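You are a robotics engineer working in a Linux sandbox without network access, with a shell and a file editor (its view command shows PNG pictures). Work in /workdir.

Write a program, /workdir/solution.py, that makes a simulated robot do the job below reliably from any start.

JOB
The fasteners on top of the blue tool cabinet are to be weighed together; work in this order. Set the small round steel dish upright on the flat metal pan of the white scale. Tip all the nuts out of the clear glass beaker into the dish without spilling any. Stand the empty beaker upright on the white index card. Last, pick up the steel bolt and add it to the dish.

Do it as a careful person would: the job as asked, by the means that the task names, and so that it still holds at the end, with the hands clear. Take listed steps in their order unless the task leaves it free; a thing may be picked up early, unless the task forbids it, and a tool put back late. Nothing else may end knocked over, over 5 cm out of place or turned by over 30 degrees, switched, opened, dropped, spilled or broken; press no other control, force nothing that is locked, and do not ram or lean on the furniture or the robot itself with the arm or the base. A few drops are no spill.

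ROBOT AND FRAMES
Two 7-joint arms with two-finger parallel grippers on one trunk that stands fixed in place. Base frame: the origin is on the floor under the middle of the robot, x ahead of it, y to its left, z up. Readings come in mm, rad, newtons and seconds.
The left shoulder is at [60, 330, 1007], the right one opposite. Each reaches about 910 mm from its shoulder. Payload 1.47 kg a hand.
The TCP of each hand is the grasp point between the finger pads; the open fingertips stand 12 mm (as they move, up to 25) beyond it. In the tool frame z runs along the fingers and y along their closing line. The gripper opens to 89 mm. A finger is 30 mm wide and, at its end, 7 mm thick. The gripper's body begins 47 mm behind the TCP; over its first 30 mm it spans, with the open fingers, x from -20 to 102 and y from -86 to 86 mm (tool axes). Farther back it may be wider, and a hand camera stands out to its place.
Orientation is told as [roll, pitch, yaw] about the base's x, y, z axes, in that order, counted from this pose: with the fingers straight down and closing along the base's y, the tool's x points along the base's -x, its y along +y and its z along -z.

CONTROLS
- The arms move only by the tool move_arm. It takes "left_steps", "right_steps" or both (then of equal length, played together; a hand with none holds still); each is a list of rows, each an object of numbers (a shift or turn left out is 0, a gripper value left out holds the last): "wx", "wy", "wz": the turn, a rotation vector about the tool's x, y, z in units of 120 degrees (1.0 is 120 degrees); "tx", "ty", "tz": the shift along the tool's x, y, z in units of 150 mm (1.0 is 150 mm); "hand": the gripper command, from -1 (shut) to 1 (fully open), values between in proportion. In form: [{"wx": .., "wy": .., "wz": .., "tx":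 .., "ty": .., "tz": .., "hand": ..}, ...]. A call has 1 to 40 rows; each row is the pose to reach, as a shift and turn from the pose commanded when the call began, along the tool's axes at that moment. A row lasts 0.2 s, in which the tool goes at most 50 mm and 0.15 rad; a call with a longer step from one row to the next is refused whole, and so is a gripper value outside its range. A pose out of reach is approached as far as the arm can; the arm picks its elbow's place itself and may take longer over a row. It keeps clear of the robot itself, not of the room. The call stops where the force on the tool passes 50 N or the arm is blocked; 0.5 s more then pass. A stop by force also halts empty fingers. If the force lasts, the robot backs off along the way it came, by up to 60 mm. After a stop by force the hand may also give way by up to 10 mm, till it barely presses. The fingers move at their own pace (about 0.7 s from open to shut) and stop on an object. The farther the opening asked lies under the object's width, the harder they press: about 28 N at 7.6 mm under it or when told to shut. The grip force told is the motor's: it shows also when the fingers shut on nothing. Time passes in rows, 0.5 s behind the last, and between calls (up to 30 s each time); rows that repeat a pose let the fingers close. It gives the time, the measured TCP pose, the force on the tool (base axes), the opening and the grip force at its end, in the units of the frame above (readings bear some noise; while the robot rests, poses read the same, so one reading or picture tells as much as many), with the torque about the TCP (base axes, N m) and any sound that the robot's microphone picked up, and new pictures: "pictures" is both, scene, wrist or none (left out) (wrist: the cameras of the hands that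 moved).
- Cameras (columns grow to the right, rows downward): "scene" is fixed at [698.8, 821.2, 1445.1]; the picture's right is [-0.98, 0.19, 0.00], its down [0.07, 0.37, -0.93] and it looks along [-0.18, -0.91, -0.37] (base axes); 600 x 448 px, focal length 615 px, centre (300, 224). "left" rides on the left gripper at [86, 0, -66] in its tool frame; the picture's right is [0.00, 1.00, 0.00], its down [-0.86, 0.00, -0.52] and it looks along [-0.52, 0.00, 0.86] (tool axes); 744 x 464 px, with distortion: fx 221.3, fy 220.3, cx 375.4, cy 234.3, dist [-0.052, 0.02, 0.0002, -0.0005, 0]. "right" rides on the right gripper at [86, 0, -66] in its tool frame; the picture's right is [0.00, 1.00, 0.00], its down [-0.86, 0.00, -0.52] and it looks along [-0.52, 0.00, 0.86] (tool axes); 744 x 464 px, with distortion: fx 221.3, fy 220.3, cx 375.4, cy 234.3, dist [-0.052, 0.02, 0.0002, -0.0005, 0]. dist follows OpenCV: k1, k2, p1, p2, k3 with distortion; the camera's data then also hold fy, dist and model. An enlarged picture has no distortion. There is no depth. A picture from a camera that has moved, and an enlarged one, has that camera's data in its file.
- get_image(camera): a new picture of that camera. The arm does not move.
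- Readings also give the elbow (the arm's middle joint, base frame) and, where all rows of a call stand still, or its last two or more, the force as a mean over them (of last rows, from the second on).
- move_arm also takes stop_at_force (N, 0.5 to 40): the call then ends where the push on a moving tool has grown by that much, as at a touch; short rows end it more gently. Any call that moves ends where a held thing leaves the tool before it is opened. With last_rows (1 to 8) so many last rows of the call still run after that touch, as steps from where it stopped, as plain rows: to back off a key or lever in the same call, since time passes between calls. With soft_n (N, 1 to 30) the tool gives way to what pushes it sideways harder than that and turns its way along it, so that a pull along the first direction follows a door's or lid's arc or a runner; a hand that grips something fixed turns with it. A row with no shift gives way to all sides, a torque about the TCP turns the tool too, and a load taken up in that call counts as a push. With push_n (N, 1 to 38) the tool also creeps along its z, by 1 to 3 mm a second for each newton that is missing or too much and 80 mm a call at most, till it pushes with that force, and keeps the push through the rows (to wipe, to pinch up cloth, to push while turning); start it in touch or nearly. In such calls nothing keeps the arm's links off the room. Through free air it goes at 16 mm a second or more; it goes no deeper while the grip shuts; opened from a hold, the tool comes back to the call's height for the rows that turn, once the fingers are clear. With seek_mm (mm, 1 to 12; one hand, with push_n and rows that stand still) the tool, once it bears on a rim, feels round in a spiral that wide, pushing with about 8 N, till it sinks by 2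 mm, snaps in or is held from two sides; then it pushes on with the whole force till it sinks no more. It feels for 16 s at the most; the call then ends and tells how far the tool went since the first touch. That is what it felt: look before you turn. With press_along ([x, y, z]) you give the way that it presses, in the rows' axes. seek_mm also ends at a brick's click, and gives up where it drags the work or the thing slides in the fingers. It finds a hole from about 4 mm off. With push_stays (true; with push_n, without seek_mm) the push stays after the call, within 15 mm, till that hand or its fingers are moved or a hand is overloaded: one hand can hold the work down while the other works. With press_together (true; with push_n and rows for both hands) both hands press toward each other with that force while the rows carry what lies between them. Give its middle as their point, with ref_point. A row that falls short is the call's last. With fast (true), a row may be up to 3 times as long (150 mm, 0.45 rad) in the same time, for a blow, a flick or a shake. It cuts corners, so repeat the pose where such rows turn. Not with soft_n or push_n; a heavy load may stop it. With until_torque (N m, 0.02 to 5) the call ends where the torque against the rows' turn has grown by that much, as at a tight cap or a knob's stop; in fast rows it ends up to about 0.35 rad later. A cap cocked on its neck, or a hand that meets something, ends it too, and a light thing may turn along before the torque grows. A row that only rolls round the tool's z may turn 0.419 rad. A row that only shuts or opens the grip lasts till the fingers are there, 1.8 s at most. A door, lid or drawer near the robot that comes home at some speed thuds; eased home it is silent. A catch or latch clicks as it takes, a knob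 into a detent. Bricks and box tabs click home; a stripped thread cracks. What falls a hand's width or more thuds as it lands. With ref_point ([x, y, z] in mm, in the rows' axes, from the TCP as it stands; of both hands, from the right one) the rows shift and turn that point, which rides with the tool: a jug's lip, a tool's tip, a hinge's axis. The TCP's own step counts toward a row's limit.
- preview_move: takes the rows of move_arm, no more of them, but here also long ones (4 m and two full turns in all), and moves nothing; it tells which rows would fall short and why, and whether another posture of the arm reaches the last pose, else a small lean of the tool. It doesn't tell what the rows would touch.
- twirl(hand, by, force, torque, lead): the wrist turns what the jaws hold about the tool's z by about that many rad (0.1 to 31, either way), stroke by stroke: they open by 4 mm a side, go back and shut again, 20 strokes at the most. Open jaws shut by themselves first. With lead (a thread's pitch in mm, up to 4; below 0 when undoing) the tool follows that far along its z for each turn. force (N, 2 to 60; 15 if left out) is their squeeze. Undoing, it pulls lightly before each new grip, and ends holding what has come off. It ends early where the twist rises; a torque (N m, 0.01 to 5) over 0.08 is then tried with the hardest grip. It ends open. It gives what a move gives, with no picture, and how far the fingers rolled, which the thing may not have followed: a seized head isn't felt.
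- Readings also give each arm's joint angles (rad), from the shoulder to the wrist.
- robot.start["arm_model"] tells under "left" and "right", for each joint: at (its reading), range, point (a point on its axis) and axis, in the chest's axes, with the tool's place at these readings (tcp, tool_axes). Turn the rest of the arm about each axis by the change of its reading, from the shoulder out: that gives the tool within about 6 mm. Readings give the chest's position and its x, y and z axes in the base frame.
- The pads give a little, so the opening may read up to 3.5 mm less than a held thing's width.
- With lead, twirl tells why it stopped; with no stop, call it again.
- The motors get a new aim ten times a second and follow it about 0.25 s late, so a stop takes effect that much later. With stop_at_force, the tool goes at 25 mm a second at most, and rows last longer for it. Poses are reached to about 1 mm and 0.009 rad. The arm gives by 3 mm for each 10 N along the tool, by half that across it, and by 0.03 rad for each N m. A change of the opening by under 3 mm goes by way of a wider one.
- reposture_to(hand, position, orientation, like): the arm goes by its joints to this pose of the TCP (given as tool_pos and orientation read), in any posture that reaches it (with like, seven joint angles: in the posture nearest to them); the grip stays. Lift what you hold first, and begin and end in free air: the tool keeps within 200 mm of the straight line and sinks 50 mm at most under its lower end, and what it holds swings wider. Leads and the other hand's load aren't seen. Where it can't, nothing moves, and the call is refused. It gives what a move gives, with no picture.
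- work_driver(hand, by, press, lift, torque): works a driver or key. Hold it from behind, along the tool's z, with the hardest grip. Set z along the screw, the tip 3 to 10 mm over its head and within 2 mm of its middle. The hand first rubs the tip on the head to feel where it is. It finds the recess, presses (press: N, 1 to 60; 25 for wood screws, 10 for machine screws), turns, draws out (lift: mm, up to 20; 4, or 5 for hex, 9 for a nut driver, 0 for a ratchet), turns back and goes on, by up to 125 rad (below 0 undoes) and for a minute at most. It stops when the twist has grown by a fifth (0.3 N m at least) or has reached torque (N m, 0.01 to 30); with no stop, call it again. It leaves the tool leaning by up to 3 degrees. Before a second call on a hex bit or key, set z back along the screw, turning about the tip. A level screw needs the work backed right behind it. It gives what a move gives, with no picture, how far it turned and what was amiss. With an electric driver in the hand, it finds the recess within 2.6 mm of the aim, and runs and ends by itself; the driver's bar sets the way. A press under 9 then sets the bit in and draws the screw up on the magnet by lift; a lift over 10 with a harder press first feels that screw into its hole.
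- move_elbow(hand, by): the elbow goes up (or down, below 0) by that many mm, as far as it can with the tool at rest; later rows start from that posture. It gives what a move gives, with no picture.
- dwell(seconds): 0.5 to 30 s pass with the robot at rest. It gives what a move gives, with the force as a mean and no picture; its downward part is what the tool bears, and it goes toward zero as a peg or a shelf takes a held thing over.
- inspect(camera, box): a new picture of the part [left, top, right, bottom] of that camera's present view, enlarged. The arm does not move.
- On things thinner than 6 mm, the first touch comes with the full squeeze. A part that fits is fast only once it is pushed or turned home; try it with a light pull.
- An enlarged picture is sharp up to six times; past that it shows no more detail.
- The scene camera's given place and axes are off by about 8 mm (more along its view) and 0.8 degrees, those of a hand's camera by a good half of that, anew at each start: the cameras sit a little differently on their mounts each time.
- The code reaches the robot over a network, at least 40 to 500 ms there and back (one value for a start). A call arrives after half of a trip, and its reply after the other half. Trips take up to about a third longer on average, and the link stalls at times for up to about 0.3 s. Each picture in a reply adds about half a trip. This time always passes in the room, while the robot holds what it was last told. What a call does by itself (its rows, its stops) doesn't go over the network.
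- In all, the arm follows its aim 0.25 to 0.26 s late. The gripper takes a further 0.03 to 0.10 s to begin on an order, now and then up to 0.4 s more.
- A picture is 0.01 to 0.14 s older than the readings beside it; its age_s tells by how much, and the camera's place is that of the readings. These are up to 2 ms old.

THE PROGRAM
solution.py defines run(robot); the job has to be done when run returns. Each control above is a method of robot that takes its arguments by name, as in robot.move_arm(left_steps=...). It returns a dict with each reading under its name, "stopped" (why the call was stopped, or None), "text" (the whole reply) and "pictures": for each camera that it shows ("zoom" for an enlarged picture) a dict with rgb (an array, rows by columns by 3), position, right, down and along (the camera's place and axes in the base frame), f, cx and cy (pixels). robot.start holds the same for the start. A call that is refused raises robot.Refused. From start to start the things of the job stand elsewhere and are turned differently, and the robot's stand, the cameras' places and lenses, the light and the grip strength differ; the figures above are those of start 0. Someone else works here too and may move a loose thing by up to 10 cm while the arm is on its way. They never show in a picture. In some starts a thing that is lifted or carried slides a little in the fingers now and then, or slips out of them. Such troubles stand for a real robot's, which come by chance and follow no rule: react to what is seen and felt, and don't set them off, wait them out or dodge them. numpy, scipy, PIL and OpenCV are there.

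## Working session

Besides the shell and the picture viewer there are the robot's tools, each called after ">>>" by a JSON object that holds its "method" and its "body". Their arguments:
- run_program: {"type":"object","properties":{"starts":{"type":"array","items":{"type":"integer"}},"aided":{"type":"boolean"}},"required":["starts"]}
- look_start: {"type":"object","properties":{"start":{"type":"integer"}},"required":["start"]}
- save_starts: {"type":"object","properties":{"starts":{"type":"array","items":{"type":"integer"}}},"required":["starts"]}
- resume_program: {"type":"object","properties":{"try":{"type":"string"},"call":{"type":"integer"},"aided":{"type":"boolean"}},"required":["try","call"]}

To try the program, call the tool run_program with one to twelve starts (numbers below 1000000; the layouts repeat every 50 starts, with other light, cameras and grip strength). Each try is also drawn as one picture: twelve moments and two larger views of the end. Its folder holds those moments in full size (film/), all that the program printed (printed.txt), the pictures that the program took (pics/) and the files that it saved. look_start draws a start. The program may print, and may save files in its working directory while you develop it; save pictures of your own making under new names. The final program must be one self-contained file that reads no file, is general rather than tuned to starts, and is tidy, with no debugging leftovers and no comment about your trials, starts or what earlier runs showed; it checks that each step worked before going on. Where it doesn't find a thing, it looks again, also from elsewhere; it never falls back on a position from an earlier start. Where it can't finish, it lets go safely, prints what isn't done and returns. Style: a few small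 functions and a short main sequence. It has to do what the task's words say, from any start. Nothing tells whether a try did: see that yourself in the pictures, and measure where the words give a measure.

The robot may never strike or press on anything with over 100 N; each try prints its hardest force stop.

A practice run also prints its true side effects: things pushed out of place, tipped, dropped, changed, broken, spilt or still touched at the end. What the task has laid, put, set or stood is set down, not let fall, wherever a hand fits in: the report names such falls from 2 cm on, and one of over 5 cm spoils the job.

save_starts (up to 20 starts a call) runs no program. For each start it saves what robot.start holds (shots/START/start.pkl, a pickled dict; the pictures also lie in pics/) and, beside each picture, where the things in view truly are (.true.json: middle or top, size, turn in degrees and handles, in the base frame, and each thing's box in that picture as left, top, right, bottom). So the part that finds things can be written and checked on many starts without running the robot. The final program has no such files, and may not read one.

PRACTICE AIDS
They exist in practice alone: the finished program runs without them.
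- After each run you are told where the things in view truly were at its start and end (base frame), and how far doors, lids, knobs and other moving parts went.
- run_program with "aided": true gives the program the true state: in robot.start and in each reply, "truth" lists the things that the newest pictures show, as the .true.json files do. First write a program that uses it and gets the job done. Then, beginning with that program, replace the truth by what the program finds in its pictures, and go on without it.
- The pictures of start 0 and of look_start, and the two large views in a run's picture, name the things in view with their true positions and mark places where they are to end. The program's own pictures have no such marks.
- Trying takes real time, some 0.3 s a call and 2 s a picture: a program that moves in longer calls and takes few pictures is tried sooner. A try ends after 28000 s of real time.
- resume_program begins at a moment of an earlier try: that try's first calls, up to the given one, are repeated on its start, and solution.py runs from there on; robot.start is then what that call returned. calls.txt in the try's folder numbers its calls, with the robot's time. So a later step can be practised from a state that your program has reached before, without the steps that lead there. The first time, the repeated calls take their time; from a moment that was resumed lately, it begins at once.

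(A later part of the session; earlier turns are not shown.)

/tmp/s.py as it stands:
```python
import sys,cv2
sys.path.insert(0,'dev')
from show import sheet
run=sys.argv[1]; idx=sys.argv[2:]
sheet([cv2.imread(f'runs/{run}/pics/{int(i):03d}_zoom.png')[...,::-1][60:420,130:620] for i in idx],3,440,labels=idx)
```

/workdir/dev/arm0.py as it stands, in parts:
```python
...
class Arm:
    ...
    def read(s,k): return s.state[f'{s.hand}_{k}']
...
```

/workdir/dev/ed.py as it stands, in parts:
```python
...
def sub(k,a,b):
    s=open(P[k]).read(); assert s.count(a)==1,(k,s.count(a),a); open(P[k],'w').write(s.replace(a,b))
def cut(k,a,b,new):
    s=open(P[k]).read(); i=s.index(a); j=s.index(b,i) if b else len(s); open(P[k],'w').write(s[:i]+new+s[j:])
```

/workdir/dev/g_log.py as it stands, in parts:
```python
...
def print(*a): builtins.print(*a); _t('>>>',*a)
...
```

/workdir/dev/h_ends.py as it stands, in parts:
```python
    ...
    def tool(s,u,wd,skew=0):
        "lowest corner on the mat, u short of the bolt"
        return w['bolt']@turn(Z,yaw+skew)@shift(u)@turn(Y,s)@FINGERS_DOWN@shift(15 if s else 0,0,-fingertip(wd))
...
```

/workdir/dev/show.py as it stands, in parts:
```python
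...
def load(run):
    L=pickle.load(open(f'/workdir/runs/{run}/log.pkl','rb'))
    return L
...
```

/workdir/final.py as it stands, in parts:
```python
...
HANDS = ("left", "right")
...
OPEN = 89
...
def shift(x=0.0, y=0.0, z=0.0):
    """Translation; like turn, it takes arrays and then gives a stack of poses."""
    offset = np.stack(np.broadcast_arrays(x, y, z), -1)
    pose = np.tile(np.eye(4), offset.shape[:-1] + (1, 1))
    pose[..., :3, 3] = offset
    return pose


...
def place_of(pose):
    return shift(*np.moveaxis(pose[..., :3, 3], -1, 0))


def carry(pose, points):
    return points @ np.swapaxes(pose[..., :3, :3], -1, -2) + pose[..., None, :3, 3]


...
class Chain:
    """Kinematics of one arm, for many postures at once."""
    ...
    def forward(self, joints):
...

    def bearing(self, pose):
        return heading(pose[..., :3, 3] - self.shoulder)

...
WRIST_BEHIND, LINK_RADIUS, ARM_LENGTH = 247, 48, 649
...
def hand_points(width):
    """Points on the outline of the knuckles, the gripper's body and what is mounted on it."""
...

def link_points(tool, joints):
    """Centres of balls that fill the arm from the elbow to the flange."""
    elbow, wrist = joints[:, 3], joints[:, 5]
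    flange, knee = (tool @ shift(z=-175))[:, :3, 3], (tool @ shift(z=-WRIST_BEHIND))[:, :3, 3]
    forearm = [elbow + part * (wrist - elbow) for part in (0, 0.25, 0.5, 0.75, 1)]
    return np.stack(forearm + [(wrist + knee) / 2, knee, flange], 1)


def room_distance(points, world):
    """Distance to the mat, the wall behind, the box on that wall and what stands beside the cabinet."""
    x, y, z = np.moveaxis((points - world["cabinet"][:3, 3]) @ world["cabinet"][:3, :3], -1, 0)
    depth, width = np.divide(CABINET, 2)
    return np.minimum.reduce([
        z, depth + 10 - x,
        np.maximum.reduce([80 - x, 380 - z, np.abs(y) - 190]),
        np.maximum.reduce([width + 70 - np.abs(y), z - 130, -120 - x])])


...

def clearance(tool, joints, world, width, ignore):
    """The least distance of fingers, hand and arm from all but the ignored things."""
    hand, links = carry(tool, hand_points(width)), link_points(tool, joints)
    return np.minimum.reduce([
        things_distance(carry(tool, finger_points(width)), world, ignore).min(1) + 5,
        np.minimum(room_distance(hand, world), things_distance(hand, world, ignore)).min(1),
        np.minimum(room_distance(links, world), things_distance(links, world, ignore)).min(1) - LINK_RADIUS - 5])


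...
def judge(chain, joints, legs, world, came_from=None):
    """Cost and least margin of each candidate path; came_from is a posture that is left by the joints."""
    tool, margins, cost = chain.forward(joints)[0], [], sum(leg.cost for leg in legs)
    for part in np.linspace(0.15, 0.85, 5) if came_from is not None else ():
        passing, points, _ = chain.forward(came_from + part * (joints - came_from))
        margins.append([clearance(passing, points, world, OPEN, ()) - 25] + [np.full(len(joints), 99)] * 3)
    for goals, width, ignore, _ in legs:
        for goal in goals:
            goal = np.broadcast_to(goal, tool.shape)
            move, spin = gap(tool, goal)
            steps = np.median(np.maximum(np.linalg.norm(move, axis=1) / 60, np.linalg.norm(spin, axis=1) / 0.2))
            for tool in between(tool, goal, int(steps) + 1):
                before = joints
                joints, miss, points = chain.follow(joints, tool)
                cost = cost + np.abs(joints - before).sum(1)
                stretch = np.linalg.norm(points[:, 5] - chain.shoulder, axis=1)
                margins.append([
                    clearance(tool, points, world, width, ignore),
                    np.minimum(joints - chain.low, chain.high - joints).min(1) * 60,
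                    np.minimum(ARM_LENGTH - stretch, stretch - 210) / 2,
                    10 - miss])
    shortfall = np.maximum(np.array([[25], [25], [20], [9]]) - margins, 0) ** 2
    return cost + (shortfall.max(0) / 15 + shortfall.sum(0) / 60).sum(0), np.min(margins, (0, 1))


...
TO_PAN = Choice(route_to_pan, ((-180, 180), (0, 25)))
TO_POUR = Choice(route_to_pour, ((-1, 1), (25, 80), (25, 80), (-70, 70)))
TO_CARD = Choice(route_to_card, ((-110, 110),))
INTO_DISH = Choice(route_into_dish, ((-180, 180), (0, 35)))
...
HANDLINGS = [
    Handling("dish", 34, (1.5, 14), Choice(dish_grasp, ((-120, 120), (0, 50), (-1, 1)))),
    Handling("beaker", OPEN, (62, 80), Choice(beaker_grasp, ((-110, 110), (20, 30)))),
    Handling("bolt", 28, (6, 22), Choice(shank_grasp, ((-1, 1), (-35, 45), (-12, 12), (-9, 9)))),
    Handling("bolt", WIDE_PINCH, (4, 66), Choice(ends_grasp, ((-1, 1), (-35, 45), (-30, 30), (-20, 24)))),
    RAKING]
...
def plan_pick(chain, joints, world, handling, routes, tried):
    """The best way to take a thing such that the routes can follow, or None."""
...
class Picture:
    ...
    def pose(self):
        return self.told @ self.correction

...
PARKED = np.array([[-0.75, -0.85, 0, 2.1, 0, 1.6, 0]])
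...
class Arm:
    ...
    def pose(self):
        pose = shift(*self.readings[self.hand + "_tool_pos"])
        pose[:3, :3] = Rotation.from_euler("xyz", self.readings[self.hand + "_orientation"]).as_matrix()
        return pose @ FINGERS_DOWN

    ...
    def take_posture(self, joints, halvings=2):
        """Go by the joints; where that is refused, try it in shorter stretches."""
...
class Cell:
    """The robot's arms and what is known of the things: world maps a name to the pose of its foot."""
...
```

View /tmp/m.png

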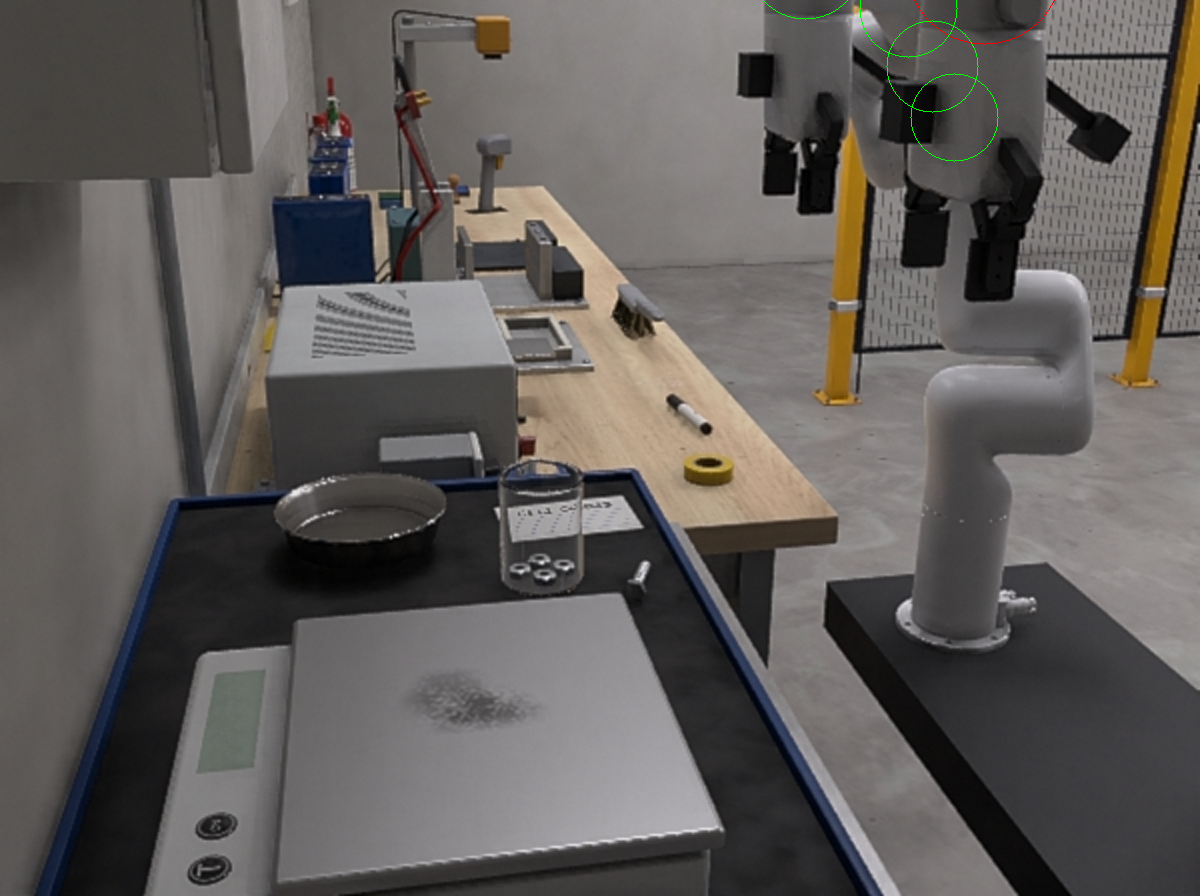

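```bash
cd /workdir && cat > dev/h_arm.py <<'E'

# ---- development only: pictures of the forearm
def run(robot):
    import pickle
    cell=Cell(robot); out=[]
    for arm,other in (cell.arms[::-1],cell.arms):
        other.take_posture(PARKED)
        s=1 if arm.hand=='right' else 1
        for q in ([0.6,0.0,0.0,1.1,0.0,0.2,0],[0.6,0.0,0.0,1.1,1.57,0.5,0],[0.6,0.0,0.0,1.1,-1.57,0.5,0],[0.6,0.0,0.0,1.1,0.8,0.9,0]):
            q=np.array([q],float)
            if arm.hand=='left': q[0,0]=1.0
            try: arm.take_posture(q)
            except Trouble as t: print(t); continue
            p=robot.get_image(camera='scene')['pictures']['scene']
            out.append((arm.hand,arm.joints,p)); print(arm.hand,arm.joints,arm.pose[:3,3])
        arm.take_posture(PARKED)
    pickle.dump((dict(robot.start),out),open('arm.pkl','wb'))
E
python3 - <<'E'
import pickle,numpy as np
exec(open('/workdir/final.py').read())
st=pickle.load(open('/workdir/shots/0/start.pkl','rb'))
p=st['pictures']['scene']; R=np.array([p['right'],p['down'],p['along']])
for h,q0 in(('right',0.6),('left',1.0)):
  ch=Chain(st,h)
  for q in ([q0,0.0,0.0,1.1,0.0,0.2,0],[q0,0.0,0.0,1.1,1.57,0.5,0],[q0,0.0,0.0,1.1,-1.57,0.5,0],[q0,0.0,0.0,1.1,0.8,0.9,0]):
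    t,pts,ax=ch.forward(np.array([q]))
    l=(pts[0,[3,5]]-p['position'])@R.T
    print(h,t[0,:3,3].round(0),pts[0,[3,5]].round(0).tolist(),(np.array([p['cx'],p['cy']])+p['f']*l[:,:2]/l[:,2:]).round(0).tolist())
E
```

```text
right [ 506.  -25. 1664.] [[103.0, -300.0, 1300.0], [326.0, -148.0, 1524.0]] [[491.0, 58.0], [419.0, -81.0]]
right [ 483.   22. 1639.] [[103.0, -300.0, 1300.0], [326.0, -148.0, 1524.0]] [[491.0, 58.0], [419.0, -81.0]]
right [ 541.  -63. 1639.] [[103.0, -300.0, 1300.0], [326.0, -148.0, 1524.0]] [[491.0, 58.0], [419.0, -81.0]]
right [ 462.   72. 1530.] [[103.0, -300.0, 1300.0], [326.0, -148.0, 1524.0]] [[491.0, 58.0], [419.0, -81.0]]
left [ 352. -125. 1664.] [[88.0, 286.0, 1300.0], [234.0, 58.0, 1524.0]] [[768.0, 124.0], [553.0, -94.0]]
left [ 312. -159. 1639.] [[88.0, 286.0, 1300.0], [234.0, 58.0, 1524.0]] [[768.0, 124.0], [553.0, -94.0]]
left [ 399. -103. 1639.] [[88.0, 286.0, 1300.0], [234.0, 58.0, 1524.0]] [[768.0, 124.0], [553.0, -94.0]]
left [ 273. -197. 1530.] [[88.0, 286.0, 1300.0], [234.0, 58.0, 1524.0]] [[768.0, 124.0], [553.0, -94.0]]
```

```bash
cd /workdir && python3 - <<'E'
import pickle,numpy as np
exec(open('/workdir/final.py').read())
st=pickle.load(open('/workdir/shots/0/start.pkl','rb'))
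p=st['pictures']['scene']; R=np.array([p['right'],p['down'],p['along']])
for h,q0 in(('right',0.55),('left',1.0)):
  ch=Chain(st,h)
  for q in ([q0,0.1,0.0,1.75,0.0,-0.1,0],[q0,0.1,0.0,1.75,1.57,-0.1,0],[q0,0.1,0.0,1.75,-1.57,-0.1,0],[q0,0.1,0.0,1.75,0.8,-0.1,0]):
    t,pts,ax=ch.forward(np.array([q]))
    l=(pts[0,[3,5]]-p['position'])@R.T
    print(h,t[0,:3,3].round(0),pts[0,[3,5]].round(0).tolist(),(np.array([p['cx'],p['cy']])+p['f']*l[:,:2]/l[:,2:]).round(0).tolist())
print(ch.low,ch.high)
E
```

```text
right [ 647.   30. 1304.] [[129.0, -288.0, 1293.0], [428.0, -104.0, 1273.0]] [[481.0, 63.0], [355.0, 96.0]]
right [ 676.  -70. 1208.] [[129.0, -288.0, 1293.0], [428.0, -104.0, 1273.0]] [[481.0, 63.0], [355.0, 96.0]]
right [ 571.  101. 1208.] [[129.0, -288.0, 1293.0], [428.0, -104.0, 1273.0]] [[481.0, 63.0], [355.0, 96.0]]
right [ 677.  -36. 1275.] [[129.0, -288.0, 1293.0], [428.0, -104.0, 1273.0]] [[481.0, 63.0], [355.0, 96.0]]
left [ 432. -250. 1304.] [[104.0, 261.0, 1293.0], [293.0, -34.0, 1273.0]] [[734.0, 126.0], [456.0, 101.0]]
left [ 501. -172. 1208.] [[104.0, 261.0, 1293.0], [293.0, -34.0, 1273.0]] [[734.0, 126.0], [456.0, 101.0]]
left [ 333. -280. 1208.] [[104.0, 261.0, 1293.0], [293.0, -34.0, 1273.0]] [[734.0, 126.0], [456.0, 101.0]]
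left [ 488. -204. 1275.] [[104.0, 261.0, 1293.0], [293.0, -34.0, 1273.0]] [[734.0, 126.0], [456.0, 101.0]]
[-3.05433 -2.02458 -3.05433 -0.05236 -3.05433 -1.65806 -3.05433] [3.05433 2.05949 3.05433 3.15905 3.05433 3.10669 3.05433]
```

```bash
cd /workdir && cat > dev/h_arm.py <<'E'

# ---- development only: pictures of the forearm
def run(robot):
    import pickle
    cell=Cell(robot); out=[]
    for arm,other in (cell.arms[::-1],cell.arms):
        other.take_posture(PARKED)
        for q5 in (0,0.8,1.57,0.8,0,-0.8,-1.57,-0.8):
            q=np.array([[0.55 if arm.hand=='right' else 0.8,0.1,0.0,1.75,q5,0.6,0]])
            try: arm.take_posture(q)
            except Trouble as t: print(t); continue
            p=robot.get_image(camera='scene')['pictures']['scene']
            out.append((arm.hand,arm.joints,p)); print(arm.hand,arm.joints,arm.pose[:3,3])
        arm.take_posture(PARKED)
    pickle.dump((dict(robot.start),out),open('arm.pkl','wb'))
E
python3 - <<'E'
import pickle,numpy as np
exec(open('/workdir/final.py').read())
st=pickle.load(open('/workdir/shots/0/start.pkl','rb'))
for h,q0 in(('right',0.55),('left',0.8)):
  ch=Chain(st,h)
  for q5 in (0,0.8,1.57,-0.8,-1.57):
    t,pts,ax=ch.forward(np.array([[q0,0.1,0.0,1.75,q5,0.6,0]]))
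    print(h,t[0,:3,3].round(0))
E
cat final.py dev/h_arm.py > solution.py
```

```text
right [ 612.    9. 1132.]
right [ 589.   59. 1154.]
right [ 590.   85. 1205.]
right [ 646.  -35. 1154.]
right [ 670.  -46. 1205.]
left [ 511. -135. 1132.]
left [ 476. -178. 1154.]
left [ 471. -204. 1205.]
left [ 555. -101. 1154.]
left [ 581.  -97. 1205.]
```

>>> {"method": "run_program", "body": {"starts": [0]}}

```text
start 0: the program ran to its end; ended at 40 s after 35 calls; force stops 0; side effects: none; picture: runs/035_start0/film.png
truly, at the start (base frame, mm): steel parts dish middle [716.0, -197.0, 981.0], turned -59.0 degrees; bench scale pan top [647.0, 190.0, 1030.0], turned -90.0 degrees; lab beaker middle [567.0, -112.0, 1007.0], turned 90.0 degrees; card top [526.0, -225.0, 962.0], turned -1.0 degrees; bolt middle [488.0, -80.0, 969.0], turned -113.0 degrees; nut dish top [716.0, -197.0, 974.0], turned -59.0 degrees; index card middle [526.0, -225.0, 961.0], turned -177.0 degrees
truly, at the end (base frame, mm): steel parts dish middle [716.0, -197.0, 981.0], turned -59.0 degrees; bench scale pan top [647.0, 190.0, 1030.0], turned -90.0 degrees; lab beaker middle [567.0, -112.0, 1007.0], turned 90.0 degrees; card top [526.0, -225.0, 962.0], turned -1.0 degrees; bolt middle [488.0, -80.0, 969.0], turned -113.0 degrees; nut dish top [716.0, -197.0, 974.0], turned -59.0 degrees; insulating tape middle [298.0, -540.0, 869.0], turned -90.0 degrees; tester power switch middle [526.0, -555.0, 910.0], turned to -30.0 degrees (shut -30.0, open 30.0); marker pen middle [268.0, -750.0, 869.0], turned -82.0 degrees; tester mode dial middle [526.0, -647.0, 910.0], turned to -66.0 degrees (shut -66.0, open 66.0); cell tester plug middle [586.0, -445.0, 916.0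], turned -90.0 degrees
truly, parts that move: top tool cabinet drawer slides from 0 (shut) to 375 (open) mm: 0 at the start, 0 to 0 on the way, 0 at the end; scale power key slides from 0 (shut) to 2 (open) mm: -0 at the start, -0 to -0 on the way, -0 at the end; scale tare key slides from 0 (shut) to 2 (open) mm: -0 at the start, -0 to -0 on the way, -0 at the end; second tool cabinet drawer slides from 0 (shut) to 375 (open) mm: 0 at the start, 0 to 0 on the way, 0 at the end; third tool cabinet drawer slides from 0 (shut) to 375 (open) mm: 0 at the start, 0 to 0 on the way, 0 at the end; first aid cabinet door turns from 0 (shut) to 105 (open) degrees: 0 at the start, 0 to 0 on the way, 0 at the end; tester power switch turns from -30 (shut) to 30 (open) degrees: -30 at the start, -30 to -30 on the way, -30 at the end; tester mode dial turns from -66 (shut) to 66 (open) degrees: -66 at the start, -66 to -66 on the way, -66 at the end
right [[ 0.56   0.099 -0.01   1.752  0.003  0.599  0.   ]] [ 612.5    8.7 1131.6]
right [[ 0.485  0.099  0.066  1.752  0.799  0.599 -0.002]] [ 588.9   58.3 1153.8]
right [[ 0.436  0.099  0.122  1.752  1.564  0.588 -0.007]] [ 590.5   84.7 1205.6]
right [[0.475 0.101 0.082 1.751 0.782 0.595 0.012]] [ 589.    59.1 1153.7]
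right [[ 0.531  0.099  0.019  1.752 -0.007  0.597  0.002]] [ 612.4    8.6 1131.3]
right [[ 0.592  0.099 -0.044  1.751 -0.796  0.599 -0.005]] [ 646.4  -34.9 1154.4]
right [[ 0.628  0.099 -0.084  1.752 -1.566  0.593  0.003]] [ 670.3  -45.7 1205.4]
right [[ 0.579  0.099 -0.03   1.751 -0.794  0.599 -0.005]] [ 646.5  -35.1 1154. ]
left [[ 0.782  0.101  0.021  1.751 -0.007  0.597  0.007]] [ 511.  -136.  1131.4]
left [[0.705 0.099 0.103 1.754 0.778 0.59  0.016]] [ 476.3 -178.  1153.9]
left [[ 0.813  0.099 -0.014  1.749  1.574  0.604 -0.005]] [ 470.7 -203.7 1205.8]
left [[ 0.845  0.099 -0.047  1.751  0.805  0.6   -0.002]] [ 476.2 -177.8 1153.6]
left [[ 0.899  0.101 -0.103  1.745  0.014  0.604 -0.005]] [ 511.4 -134.9 1132. ]
left [[ 0.796  0.099  0.003  1.751 -0.792  0.599 -0.009]] [ 555.5 -101.4 1154. ]
left [[ 0.834  0.101 -0.037  1.747 -1.562  0.599 -0.005]] [ 581.2  -97.1 1205.7]
left [[ 0.784  0.101  0.016  1.751 -0.808  0.602  0.005]] [ 556.1 -100.6 1154.1]
```

```bash
cd /workdir && cp old/final_v4.py solution.py; cat > dev/armview.py <<'E'
import pickle,sys,cv2,numpy as np
exec(open('/workdir/final.py').read())
st,out=pickle.load(open('/workdir/runs/035_start0/arm.pkl','rb'))
ims=[]
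for k in eval(sys.argv[1]):
    h,q,p=out[k]; K=2
    im=cv2.resize(p['rgb'],None,fx=K,fy=K,interpolation=cv2.INTER_CUBIC)
    R=np.array([p['right'],p['down'],p['along']])
    ch=Chain(st,h); f=ch.forward(q)
    try: P=link_points(*f)[0]
    except TypeError: P=link_points(*f[:2])[0]
    for c,r in zip(P,np.broadcast_to(LINK_RADIUS,len(P))):
        l=R@(c-p['position']); u=(np.array([p['cx'],p['cy']])+p['f']*l[:2]/l[2])*K
        cv2.circle(im,tuple(u.astype(int).tolist()),int(K*p['f']*r/l[2]),(255,0,0),1)
    a=f[2][0,5]; cv2.putText(im,f'{h} q5 {q[0,4]:.1f} j6 axis {a.round(1).tolist()}',(510,20),0,0.6,(255,255,0),2)
    ims.append(im[:440,500:1200])
cv2.imwrite('/tmp/m.png',np.vstack([np.hstack(ims[i:i+2]) for i in range(0,len(ims),2)])[...,::-1])
E
python3 dev/armview.py "[0,1,2,6,10,14]"
```

```text
(no output)
```

View /tmp/m.png

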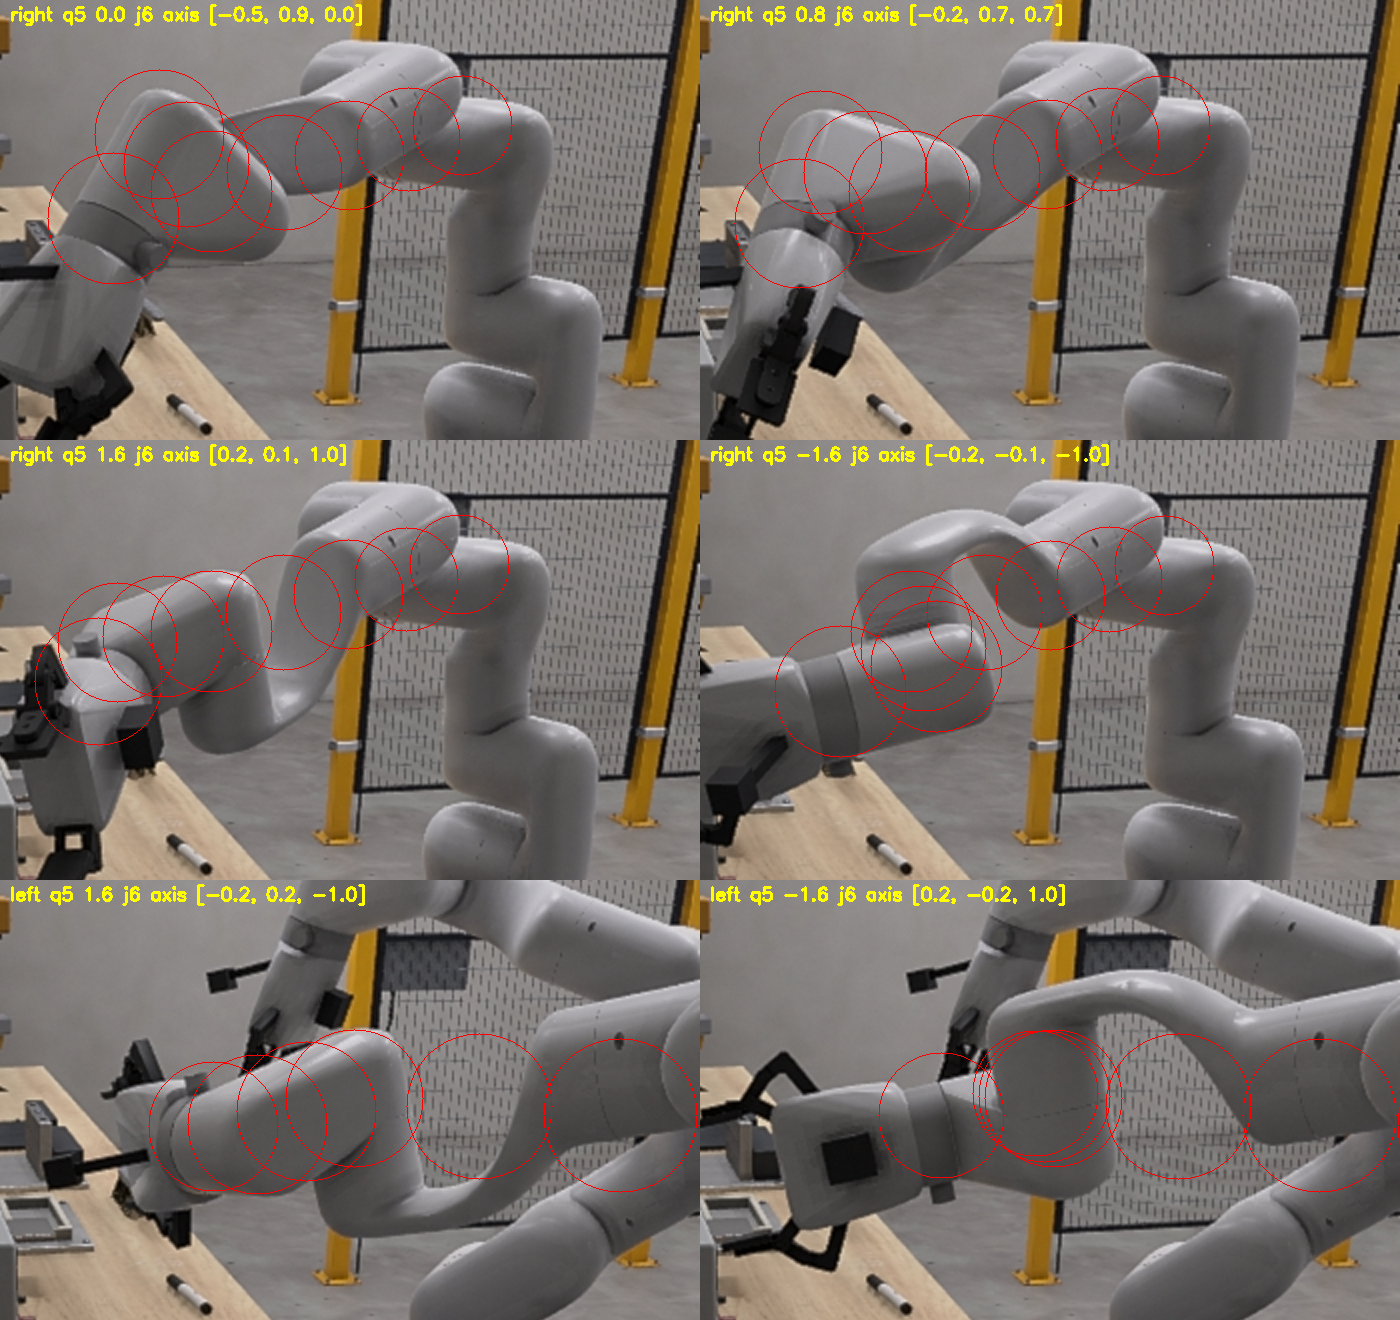

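```bash
cd /workdir && cat dev/ed.py; python3 - <<'E'
import pickle,numpy as np
exec(open('/workdir/final.py').read())
st,out=pickle.load(open('/workdir/runs/035_start0/arm.pkl','rb'))
for k in (0,2,6,10,14):
    h,q,p=out[k]; ch=Chain(st,h); t,pts,ax=ch.forward(q)
    wrist=pts[:,5]; knee=(t@shift(z=-WRIST_BEHIND))[:,:3,3]
    print(h,(-ch.sense*ax[0,5]).round(2),np.cross(t[:,:3,2],knee-wrist).round(1))
E
```

```text
P={k[0]:'/workdir/parts/%s.py'%k for k in ('a_geometry','b_plan','c_paths','d_vision','e_arm','f_job')}
P['g']='/workdir/dev/g_log.py'
def sub(k,a,b):
    s=open(P[k]).read(); assert s.count(a)==1,(k,s.count(a),a); open(P[k],'w').write(s.replace(a,b))
def cut(k,a,b,new):
    s=open(P[k]).read(); i=s.index(a); j=s.index(b,i) if b else len(s); open(P[k],'w').write(s[:i]+new+s[j:])
right [ 0.52 -0.85 -0.  ] [[ 39.6 -64.8  -0.2]]
right [-0.24 -0.14 -0.96] [[-18.  -10.8 -73. ]]
right [0.23 0.15 0.96] [[17.8 11.  73. ]]
left [-0.19  0.19 -0.96] [[ 14.6 -14.8  73.1]]
left [ 0.19 -0.19  0.96] [[-14.8  14.6 -73.1]]
```

```bash
cd /workdir && cp -r parts old/parts_v5a && python3 - <<'E'
exec(open('dev/ed.py').read())
cut('b','def link_points(','def room_distance','')
sub('b','''    def bearing(self, pose):''','''    def balls(self, tool, points):
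        """Centres of balls that fill the arm from the elbow to the flange; the forearm bows out beside the wrist."""
        elbow, wrist = points[:, 3], points[:, 5]
        flange, knee = ((tool @ shift(z=-behind))[:, :3, 3] for behind in (175, WRIST_BEHIND))
        aside = self.sense * np.cross(tool[:, :3, 2], knee - wrist)
        bows = ((0, 0), (0.25, 0), (0.5, 0), (0.75, 0.65), (1, 0.85), (1, -0.25))
        forearm = [elbow + part * (wrist - elbow) + bow * aside for part, bow in bows]
        return np.stack(forearm + [(wrist + knee) / 2, knee, flange], 1)

    def bearing(self, pose):''')
sub('b','''def clearance(tool, joints, world, width, ignore):''','''def clearance(tool, links, world, width, ignore):''')
sub('b','''    hand, links = carry(tool, hand_points(width)), link_points(tool, joints)
''','''    hand = carry(tool, hand_points(width))
''')
sub('b','''        margins.append([clearance(passing, points, world, OPEN, ()) - 25] + [np.full(len(joints), 99)] * 3)
''','''        room = clearance(passing, chain.balls(passing, points), world, OPEN, ())
        margins.append([room - 25] + [np.full(len(joints), 99)] * 3)
''')
sub('b','clearance(tool, points, world, width, ignore),','clearance(tool, chain.balls(tool, points), world, width, ignore),')
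E
cat parts/[a-f]_*.py > final.py
sed -i 's/    try: P=link_points(\*f)\[0\]/    P=ch.balls(*f[:2])[0]/; /except TypeError/d' dev/armview.py; python3 dev/armview.py "[0,1,2,6,10,14]"
```

```text
(no output)
```

View /tmp/m.png

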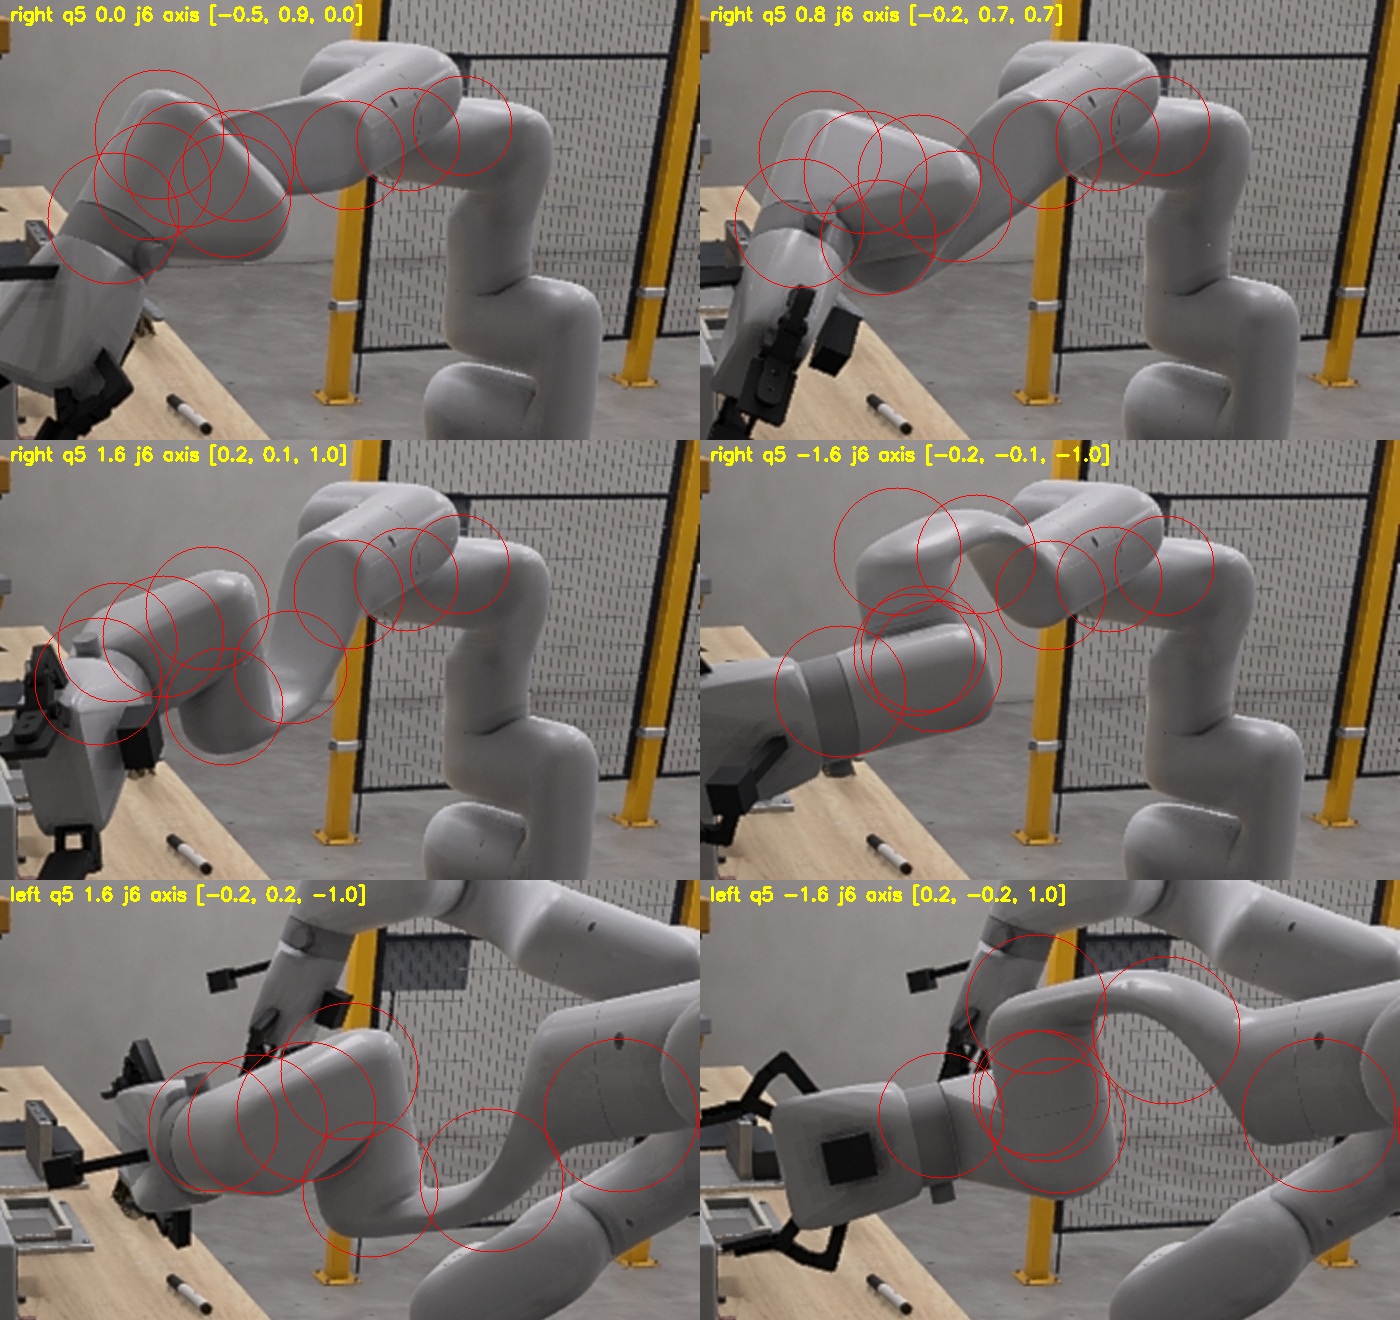

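```bash
cd /workdir && python3 - <<'E'
exec(open('dev/ed.py').read())
sub('b','(1, 0.85)','(1, 0.8)')
E
cat parts/[a-f]_*.py > final.py; cat dev/p_pour.py; cat dev/p_wall.py
```

```text
"""python3 dev/p_pour.py FILE [layouts]: the beaker plan of each layout"""
import sys,pickle
exec(open(sys.argv[1]).read())
W=pickle.load(open('/workdir/dev/worlds.pkl','rb'))
for s in (map(int,sys.argv[2:]) if sys.argv[2:] else W):
    w,st=W[s]; w=dict(w); w['dish']=place_of(w['pan'])@shift(-8)
    out=[]
    for h in HANDS:
        ch=Chain(st,h); p=plan_pick(ch,PARKED,w,HANDLINGS[1],[TO_POUR,TO_CARD],[])
        if p: out.append((p.cost,h,p,ch))
    if not out: print(s,'NONE'); continue
    c,h,p,ch=min(out,key=lambda t:t[0])
    legs=route_to_pour(ch,w,p.hold,OPEN,*p.variants[TO_POUR]); g=legs[0].goals
    def real(t):
        d=w['dish']; pts=np.vstack([carry(t,hand_points(75)),carry(t,finger_points(75))])-d[:3,3]
        r=np.hypot(pts[:,0],pts[:,1]); return np.hypot(r-74,np.maximum(pts[:,2]-42,0)).min()
    print(f'{s:2d} {h[0]} cost {c:4.0f} others {[round(o[0]) for o in out]} pour {p.variants[TO_POUR].round(0).tolist()} rim gap {min(real(t) for t in g):.0f}',flush=True)
"""python3 dev/p_wall.py FILE n seed: plans for a bolt lying near the scale"""
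import sys,pickle,time
exec(open(sys.argv[1]).read())
W=pickle.load(open('/workdir/dev/worlds.pkl','rb'))
def grasp(st,w,depth=0):
    out=[(p.cost,h,p) for h in HANDS for H in HANDLINGS[2:] if (p:=plan_pick(Chain(st,h),PARKED,w,H,[INTO_DISH],[]))]
    if not out: return 'NONE'
    c,h,p=min(out,key=lambda t:t[0]); b=w['bolt']
    r=f"{ {0:'RAKE ',28:'shank',78:'ENDS '}[p.handling.opening]} {h[0]} {c:4.0f} slant {np.degrees(np.arccos(-p.hold[2,2])):2.0f} skew {(heading(p.hold[:3,1])+45)%90-45:3.0f} edge {distance(p.entry,p.aim):3.0f}"
    if p.handling is RAKING and depth<2:
        d=((b@p.aim)-(b@p.entry))[:3,3]; w=dict(w); w['bolt']=shift(*d*(1-15/np.linalg.norm(d)))@b
        r+=f' way {heading(d):.0f} -> '+grasp(st,w,depth+1)
    return r
def case(s,loc):
    w,st=W[s]; w=dict(w); w['dish']=place_of(w['pan'])@shift(-8); w['beaker']=place_of(w['card']); w['bolt']=raised(w['pan']@loc,960); return w,st
def report(s,loc):
    w,st=case(s,loc); r=grasp(st,w)
    print(f"{s:2d} at {loc[0,3]:4.0f},{loc[1,3]:4.0f} yaw {heading(loc[:3,0])%180:3.0f} x {case(s,loc)[0]['bolt'][0,3]:.0f}",r,flush=True)
rng=np.random.default_rng(int(sys.argv[3])); n=0
if sys.argv[3]=='0':
    for s,x,y,a in ((33,65,-154,9),(2,197,-133,64),(28,-62,-142,163),(48,2,-138,176)): report(s,shift(x,y)@turn(Z,a))
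while n<int(sys.argv[2]):
    s=int(rng.integers(50)); loc=shift(rng.uniform(-170,150),rng.uniform(-190,100))@turn(Z,rng.uniform(0,360)); w,st=case(s,loc)
    pts=carry(w['bolt'],np.vstack([grid((-29,-22),(-8,8),[5]),grid((0,29),(-5,5),[5])]))
    d=box_distance(pts,w['pan']@shift(32,0,-70),(295,270,70)).min()
    if -6<d<15 and box_distance(carry(w['bolt'],grid((-29,29),[0],[30])),w['pan']@shift(32,0,-70),(295,270,70)).min()>-3 and box_distance(w['bolt'][None,:3,3]+Z*30,w['pan']@shift(32,0,-70),(295,270,70))[0]>0 and things_distance(pts,w,['bolt','pan']).min()>0 and inside(pts,w['cabinet'],CABINET).all() and distance(w['bolt'],w['card'])>90:
        n+=1; report(s,loc)
```

```bash
cd /workdir && cat old/parts_v5a/[a-f]_*.py > /tmp/v5a.py && cat > dev/p_all.py <<'E'
"""python3 dev/p_all.py part: the three plans of each layout, with the least room of the forearm's bow under the old model's plan"""
import sys,pickle
new={}; exec(open('/workdir/final.py').read(),new)
W=pickle.load(open('/workdir/dev/worlds.pkl','rb'))
globals().update({k:v for k,v in new.items() if not k.startswith('__')})
for s in list(W)[int(sys.argv[1])::2]:
    w,st=W[s]; w=dict(w); txt=f'{s:2d}'
    for name,routes in (('dish',[TO_PAN]),('beaker',[TO_POUR,TO_CARD]),('bolt',[INTO_DISH])):
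        H=[h for h in HANDLINGS if h.name==name][0]
        out=[(p.cost,h) for h in HANDS if (p:=plan_pick(Chain(st,h),PARKED,w,H,routes,[]))]
        txt+=f' {name} '+('/'.join(f'{h[0]}{c:.0f}' for c,h in out) or 'NONE')
        if name=='dish': w['dish']=place_of(w['pan'])@shift(-8)
        if name=='beaker': w['beaker']=place_of(w['card'])
    print(txt,flush=True)
E
export OMP_NUM_THREADS=1; (timeout 570 python3 dev/p_all.py 0 > /tmp/pa0.txt &) ; timeout 570 python3 dev/p_all.py 1 > /tmp/pa1.txt; sleep 8; sort -n /tmp/pa0.txt /tmp/pa1.txt
```

```text
 0 dish l38/r18 beaker l21/r69 bolt l5/r25
 1 dish l19/r27 beaker l21/r128 bolt l6/r37
 2 dish l12/r10 beaker l34/r31 bolt l4/r15
 3 dish r12 beaker l28/r38 bolt l6/r19
 4 dish l15/r19 beaker l22/r70 bolt l8/r33
 5 dish l19/r18 beaker l21/r72 bolt l29/r39
 6 dish r18 beaker l22/r65 bolt l13/r32
 7 dish r11 beaker r29 bolt l55/r11
 8 dish r24 beaker l25/r95 bolt l9/r34
 9 dish l16/r18 beaker l25/r52 bolt l7/r26
10 dish r16 beaker l23/r48 bolt l50/r65
11 dish l32/r10 beaker l39/r25 bolt r13
12 dish l25/r15 beaker l28/r45 bolt l10/r27
13 dish r13 beaker l33/r39 bolt l15/r28
14 dish l33/r20 beaker l65/r82 bolt l31/r152
15 dish l37/r22 beaker l29/r76 bolt l7/r33
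16 dish l28/r25 beaker l22/r105 bolt l12/r38
17 dish r11 beaker l22/r35 bolt l43/r25
18 dish l24/r10 beaker l30/r27 bolt l17/r21
19 dish l26/r16 beaker l26/r54 bolt l15/r21
20 dish l43/r15 beaker l24/r46 bolt l33/r22
21 dish r23 beaker l24/r103 bolt r36
22 dish l47/r17 beaker l22/r26 bolt l21/r27
23 dish l16/r15 beaker l25/r41 bolt l27/r26
24 dish l30/r10 beaker l45/r27 bolt l9/r19
25 dish r21 beaker l26/r90 bolt l8/r77
26 dish l24/r21 beaker l25/r74 bolt l29/r39
27 dish r22 beaker l24/r85 bolt l8/r34
28 dish r20 beaker l25/r52 bolt l6/r28
29 dish r21 beaker l28/r86 bolt l44/r66
30 dish l25/r15 beaker l25/r25 bolt l80/r81
31 dish l40/r24 beaker r59 bolt l13/r38
32 dish l19/r18 beaker l20/r60 bolt l6/r30
33 dish r21 beaker l21/r79 bolt r41
34 dish l20/r40 beaker l41 bolt l9
35 dish r47 beaker l28 bolt l7/r63
36 dish r19 beaker l25/r73 bolt l71
37 dish l18/r16 beaker l21/r40 bolt l64/r87
38 dish r18 beaker l30/r43 bolt l60/r74
39 dish l22/r26 beaker l31/r120 bolt l7/r40
40 dish l20/r14 beaker l22/r44 bolt l11/r30
41 dish r19 beaker l25/r79 bolt l15/r32
42 dish l21/r10 beaker l22/r29 bolt l7/r17
43 dish l23/r11 beaker l22/r29 bolt l23/r18
44 dish l30/r16 beaker l29/r37 bolt l17/r28
45 dish l20/r19 beaker l21/r70 bolt l7
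46 dish r10 beaker l39/r30 bolt l11/r21
47 dish l30/r16 beaker l37/r39 bolt r19
48 dish r19 beaker l22/r62 bolt l50/r68
49 dish r23 beaker l21/r82 bolt l14/r42
```

```bash
cd /workdir && grep -n "raked out" -B22 runs/034_start48/trace.txt | grep -v " pic[0-9]" | sed 's/add_bolt\/pick_up\/pick_up\///' | cut -c1-160 | cut -d- -f2-
```

```text
      find bolt n=8 0.77 [800.0, -12.0, 960.0] yaw -0 err 2  t=0.5
      plan bolt 28 y=330 None
      plan bolt 78 y=330 None
      plan bolt 0 y=330 None
      plan bolt 28 y=-330 None
      plan bolt 78 y=-330 None
      plan bolt 0 y=-330 cost 406 z [0.48, 0.52, -0.71] [] skew -43 edge 85
#173 332.4 bring/take_posture r [551.8, -161.6, 1180.1] F [-0.6, -0.7, 0.5] w 17.8 q [0.5, -0.3, -0.3, 2.1, 0.5, 0.8, -0.8]  
#174 335.4 approach r [799.4, -77.8, 1052.0] F [0.8, 0.1, 0.3] w 0.0 q [0.4, 0.7, -0.3, 1.2, 0.8, 0.8, -1.0]  
      find bolt n=1 0.86 [799.0, -12.0, 960.0] yaw -1 err 2  t=0.1
#176 337.7 approach r [815.0, -60.2, 1028.4] F [0.2, -0.8, 0.3] w 0.0 q [0.4, 0.8, -0.2, 1.0, 0.8, 0.8, -1.0]  
      find bolt n=1 0.82 [799.0, -12.0, 960.0] yaw -1 err 2  t=0.2
#178 339.8 approach r [828.7, -46.6, 1008.6] F [-0.4, -0.7, 0.8] w 0.0 q [0.4, 0.9, -0.2, 1.0, 0.8, 0.7, -0.9]  
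      find bolt n=1 0.72 [799.0, -12.0, 960.0] yaw -2 err 2  t=0.1
#180 341.8 approach r [837.3, -36.5, 994.4] F [0.2, 0.1, 1.0] w 0.0 q [0.4, 0.9, -0.2, 0.9, 0.8, 0.7, -0.9]  
#181 343.8 approach/feel_for_bolt r [838.9, -33.7, 987.9] F [-0.5, -0.2, 1.0] w 0.0 q [0.4, 1.0, -0.2, 0.9, 0.8, 0.7, -0.9] TOUCH 
#182 344.6 approach/feel_for_bolt r [838.3, -34.6, 989.7] F [0.4, -0.4, 0.2] w 0.0 q [0.4, 1.0, -0.2, 0.9, 0.8, 0.7, -0.9]  
#183 346.4 approach/feel_for_bolt r [826.0, -33.3, 989.8] F [-0.2, 0.5, 0.0] w 0.0 q [0.4, 0.9, -0.2, 1.0, 0.8, 0.7, -0.9] TOUCH 
#184 347.3 approach/feel_for_bolt r [825.5, -34.2, 988.7] F [0.3, 0.5, -0.1] w 0.0 q [0.4, 0.9, -0.2, 1.0, 0.8, 0.7, -0.9]  
324:>>> Looking again: the bolt had to be raked out first
-
      plan bolt 78 y=330 None
      plan bolt 0 y=330 None
      plan bolt 28 y=-330 None
      plan bolt 78 y=-330 None
      plan bolt 0 y=-330 cost 402 z [0.5, 0.5, -0.71] [] skew 45 edge 126
#226 423.3 bring/take_posture r [551.9, -158.4, 1180.1] F [-0.3, -0.3, 0.4] w 0.0 q [0.7, -0.4, -0.4, 2.1, 0.3, 0.7, -0.7]  
#227 425.9 approach r [797.6, -73.6, 1054.0] F [0.3, -0.3, 0.1] w 0.0 q [0.5, 0.7, -0.4, 1.2, 0.9, 0.8, -1.0]  
      find bolt n=1 0.85 [798.0, -11.0, 960.0] yaw 1 err 2  t=0.1
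#229 428.4 approach r [812.5, -56.3, 1025.5] F [-0.3, -0.3, 0.0] w 0.0 q [0.5, 0.8, -0.4, 1.1, 0.9, 0.8, -1.0]  
      find bolt n=1 0.84 [798.0, -11.0, 960.0] yaw 0 err 2  t=0.1
#231 430.5 approach r [827.8, -43.5, 1010.0] F [0.1, 0.1, 0.5] w 0.0 q [0.5, 0.9, -0.4, 1.0, 0.9, 0.8, -0.9]  
      find bolt n=1 0.72 [797.0, -11.0, 960.0] yaw -0 err 2  t=0.1
#233 432.4 approach r [836.2, -31.9, 994.9] F [1.1, -0.5, -0.4] w 0.0 q [0.5, 1.0, -0.4, 0.9, 0.9, 0.8, -0.9]  
#234 434.4 approach/feel_for_bolt r [838.6, -30.8, 987.8] F [-0.6, 0.7, 1.1] w 0.0 q [0.5, 1.0, -0.4, 0.9, 0.9, 0.8, -0.9] TOUCH 
#235 435.2 approach/feel_for_bolt r [838.8, -30.8, 989.6] F [-0.6, 0.7, 0.6] w 0.0 q [0.5, 1.0, -0.4, 0.9, 0.9, 0.8, -0.9]  
#236 443.9 approach/feel_for_bolt r [719.2, -27.8, 989.6] F [0.3, 0.2, -0.4] w 0.0 q [0.7, 0.5, -0.3, 1.6, 1.0, 0.5, -1.1]  
      ~ bolt [794, -6, 966] yaw 179.0 tilt 120
#237 444.9 approach/feel_for_bolt r [712.9, -28.5, 989.7] F [-0.2, -0.4, -0.6] w 0.0 q [0.7, 0.5, -0.3, 1.7, 1.0, 0.5, -1.1]  
#238 445.8 approach/feel_for_bolt r [713.2, -28.6, 988.8] F [0.5, -0.1, 0.4] w 0.0 q [0.7, 0.5, -0.3, 1.7, 1.0, 0.5, -1.1]  
414:>>> Looking again: the bolt had to be raked out first
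```

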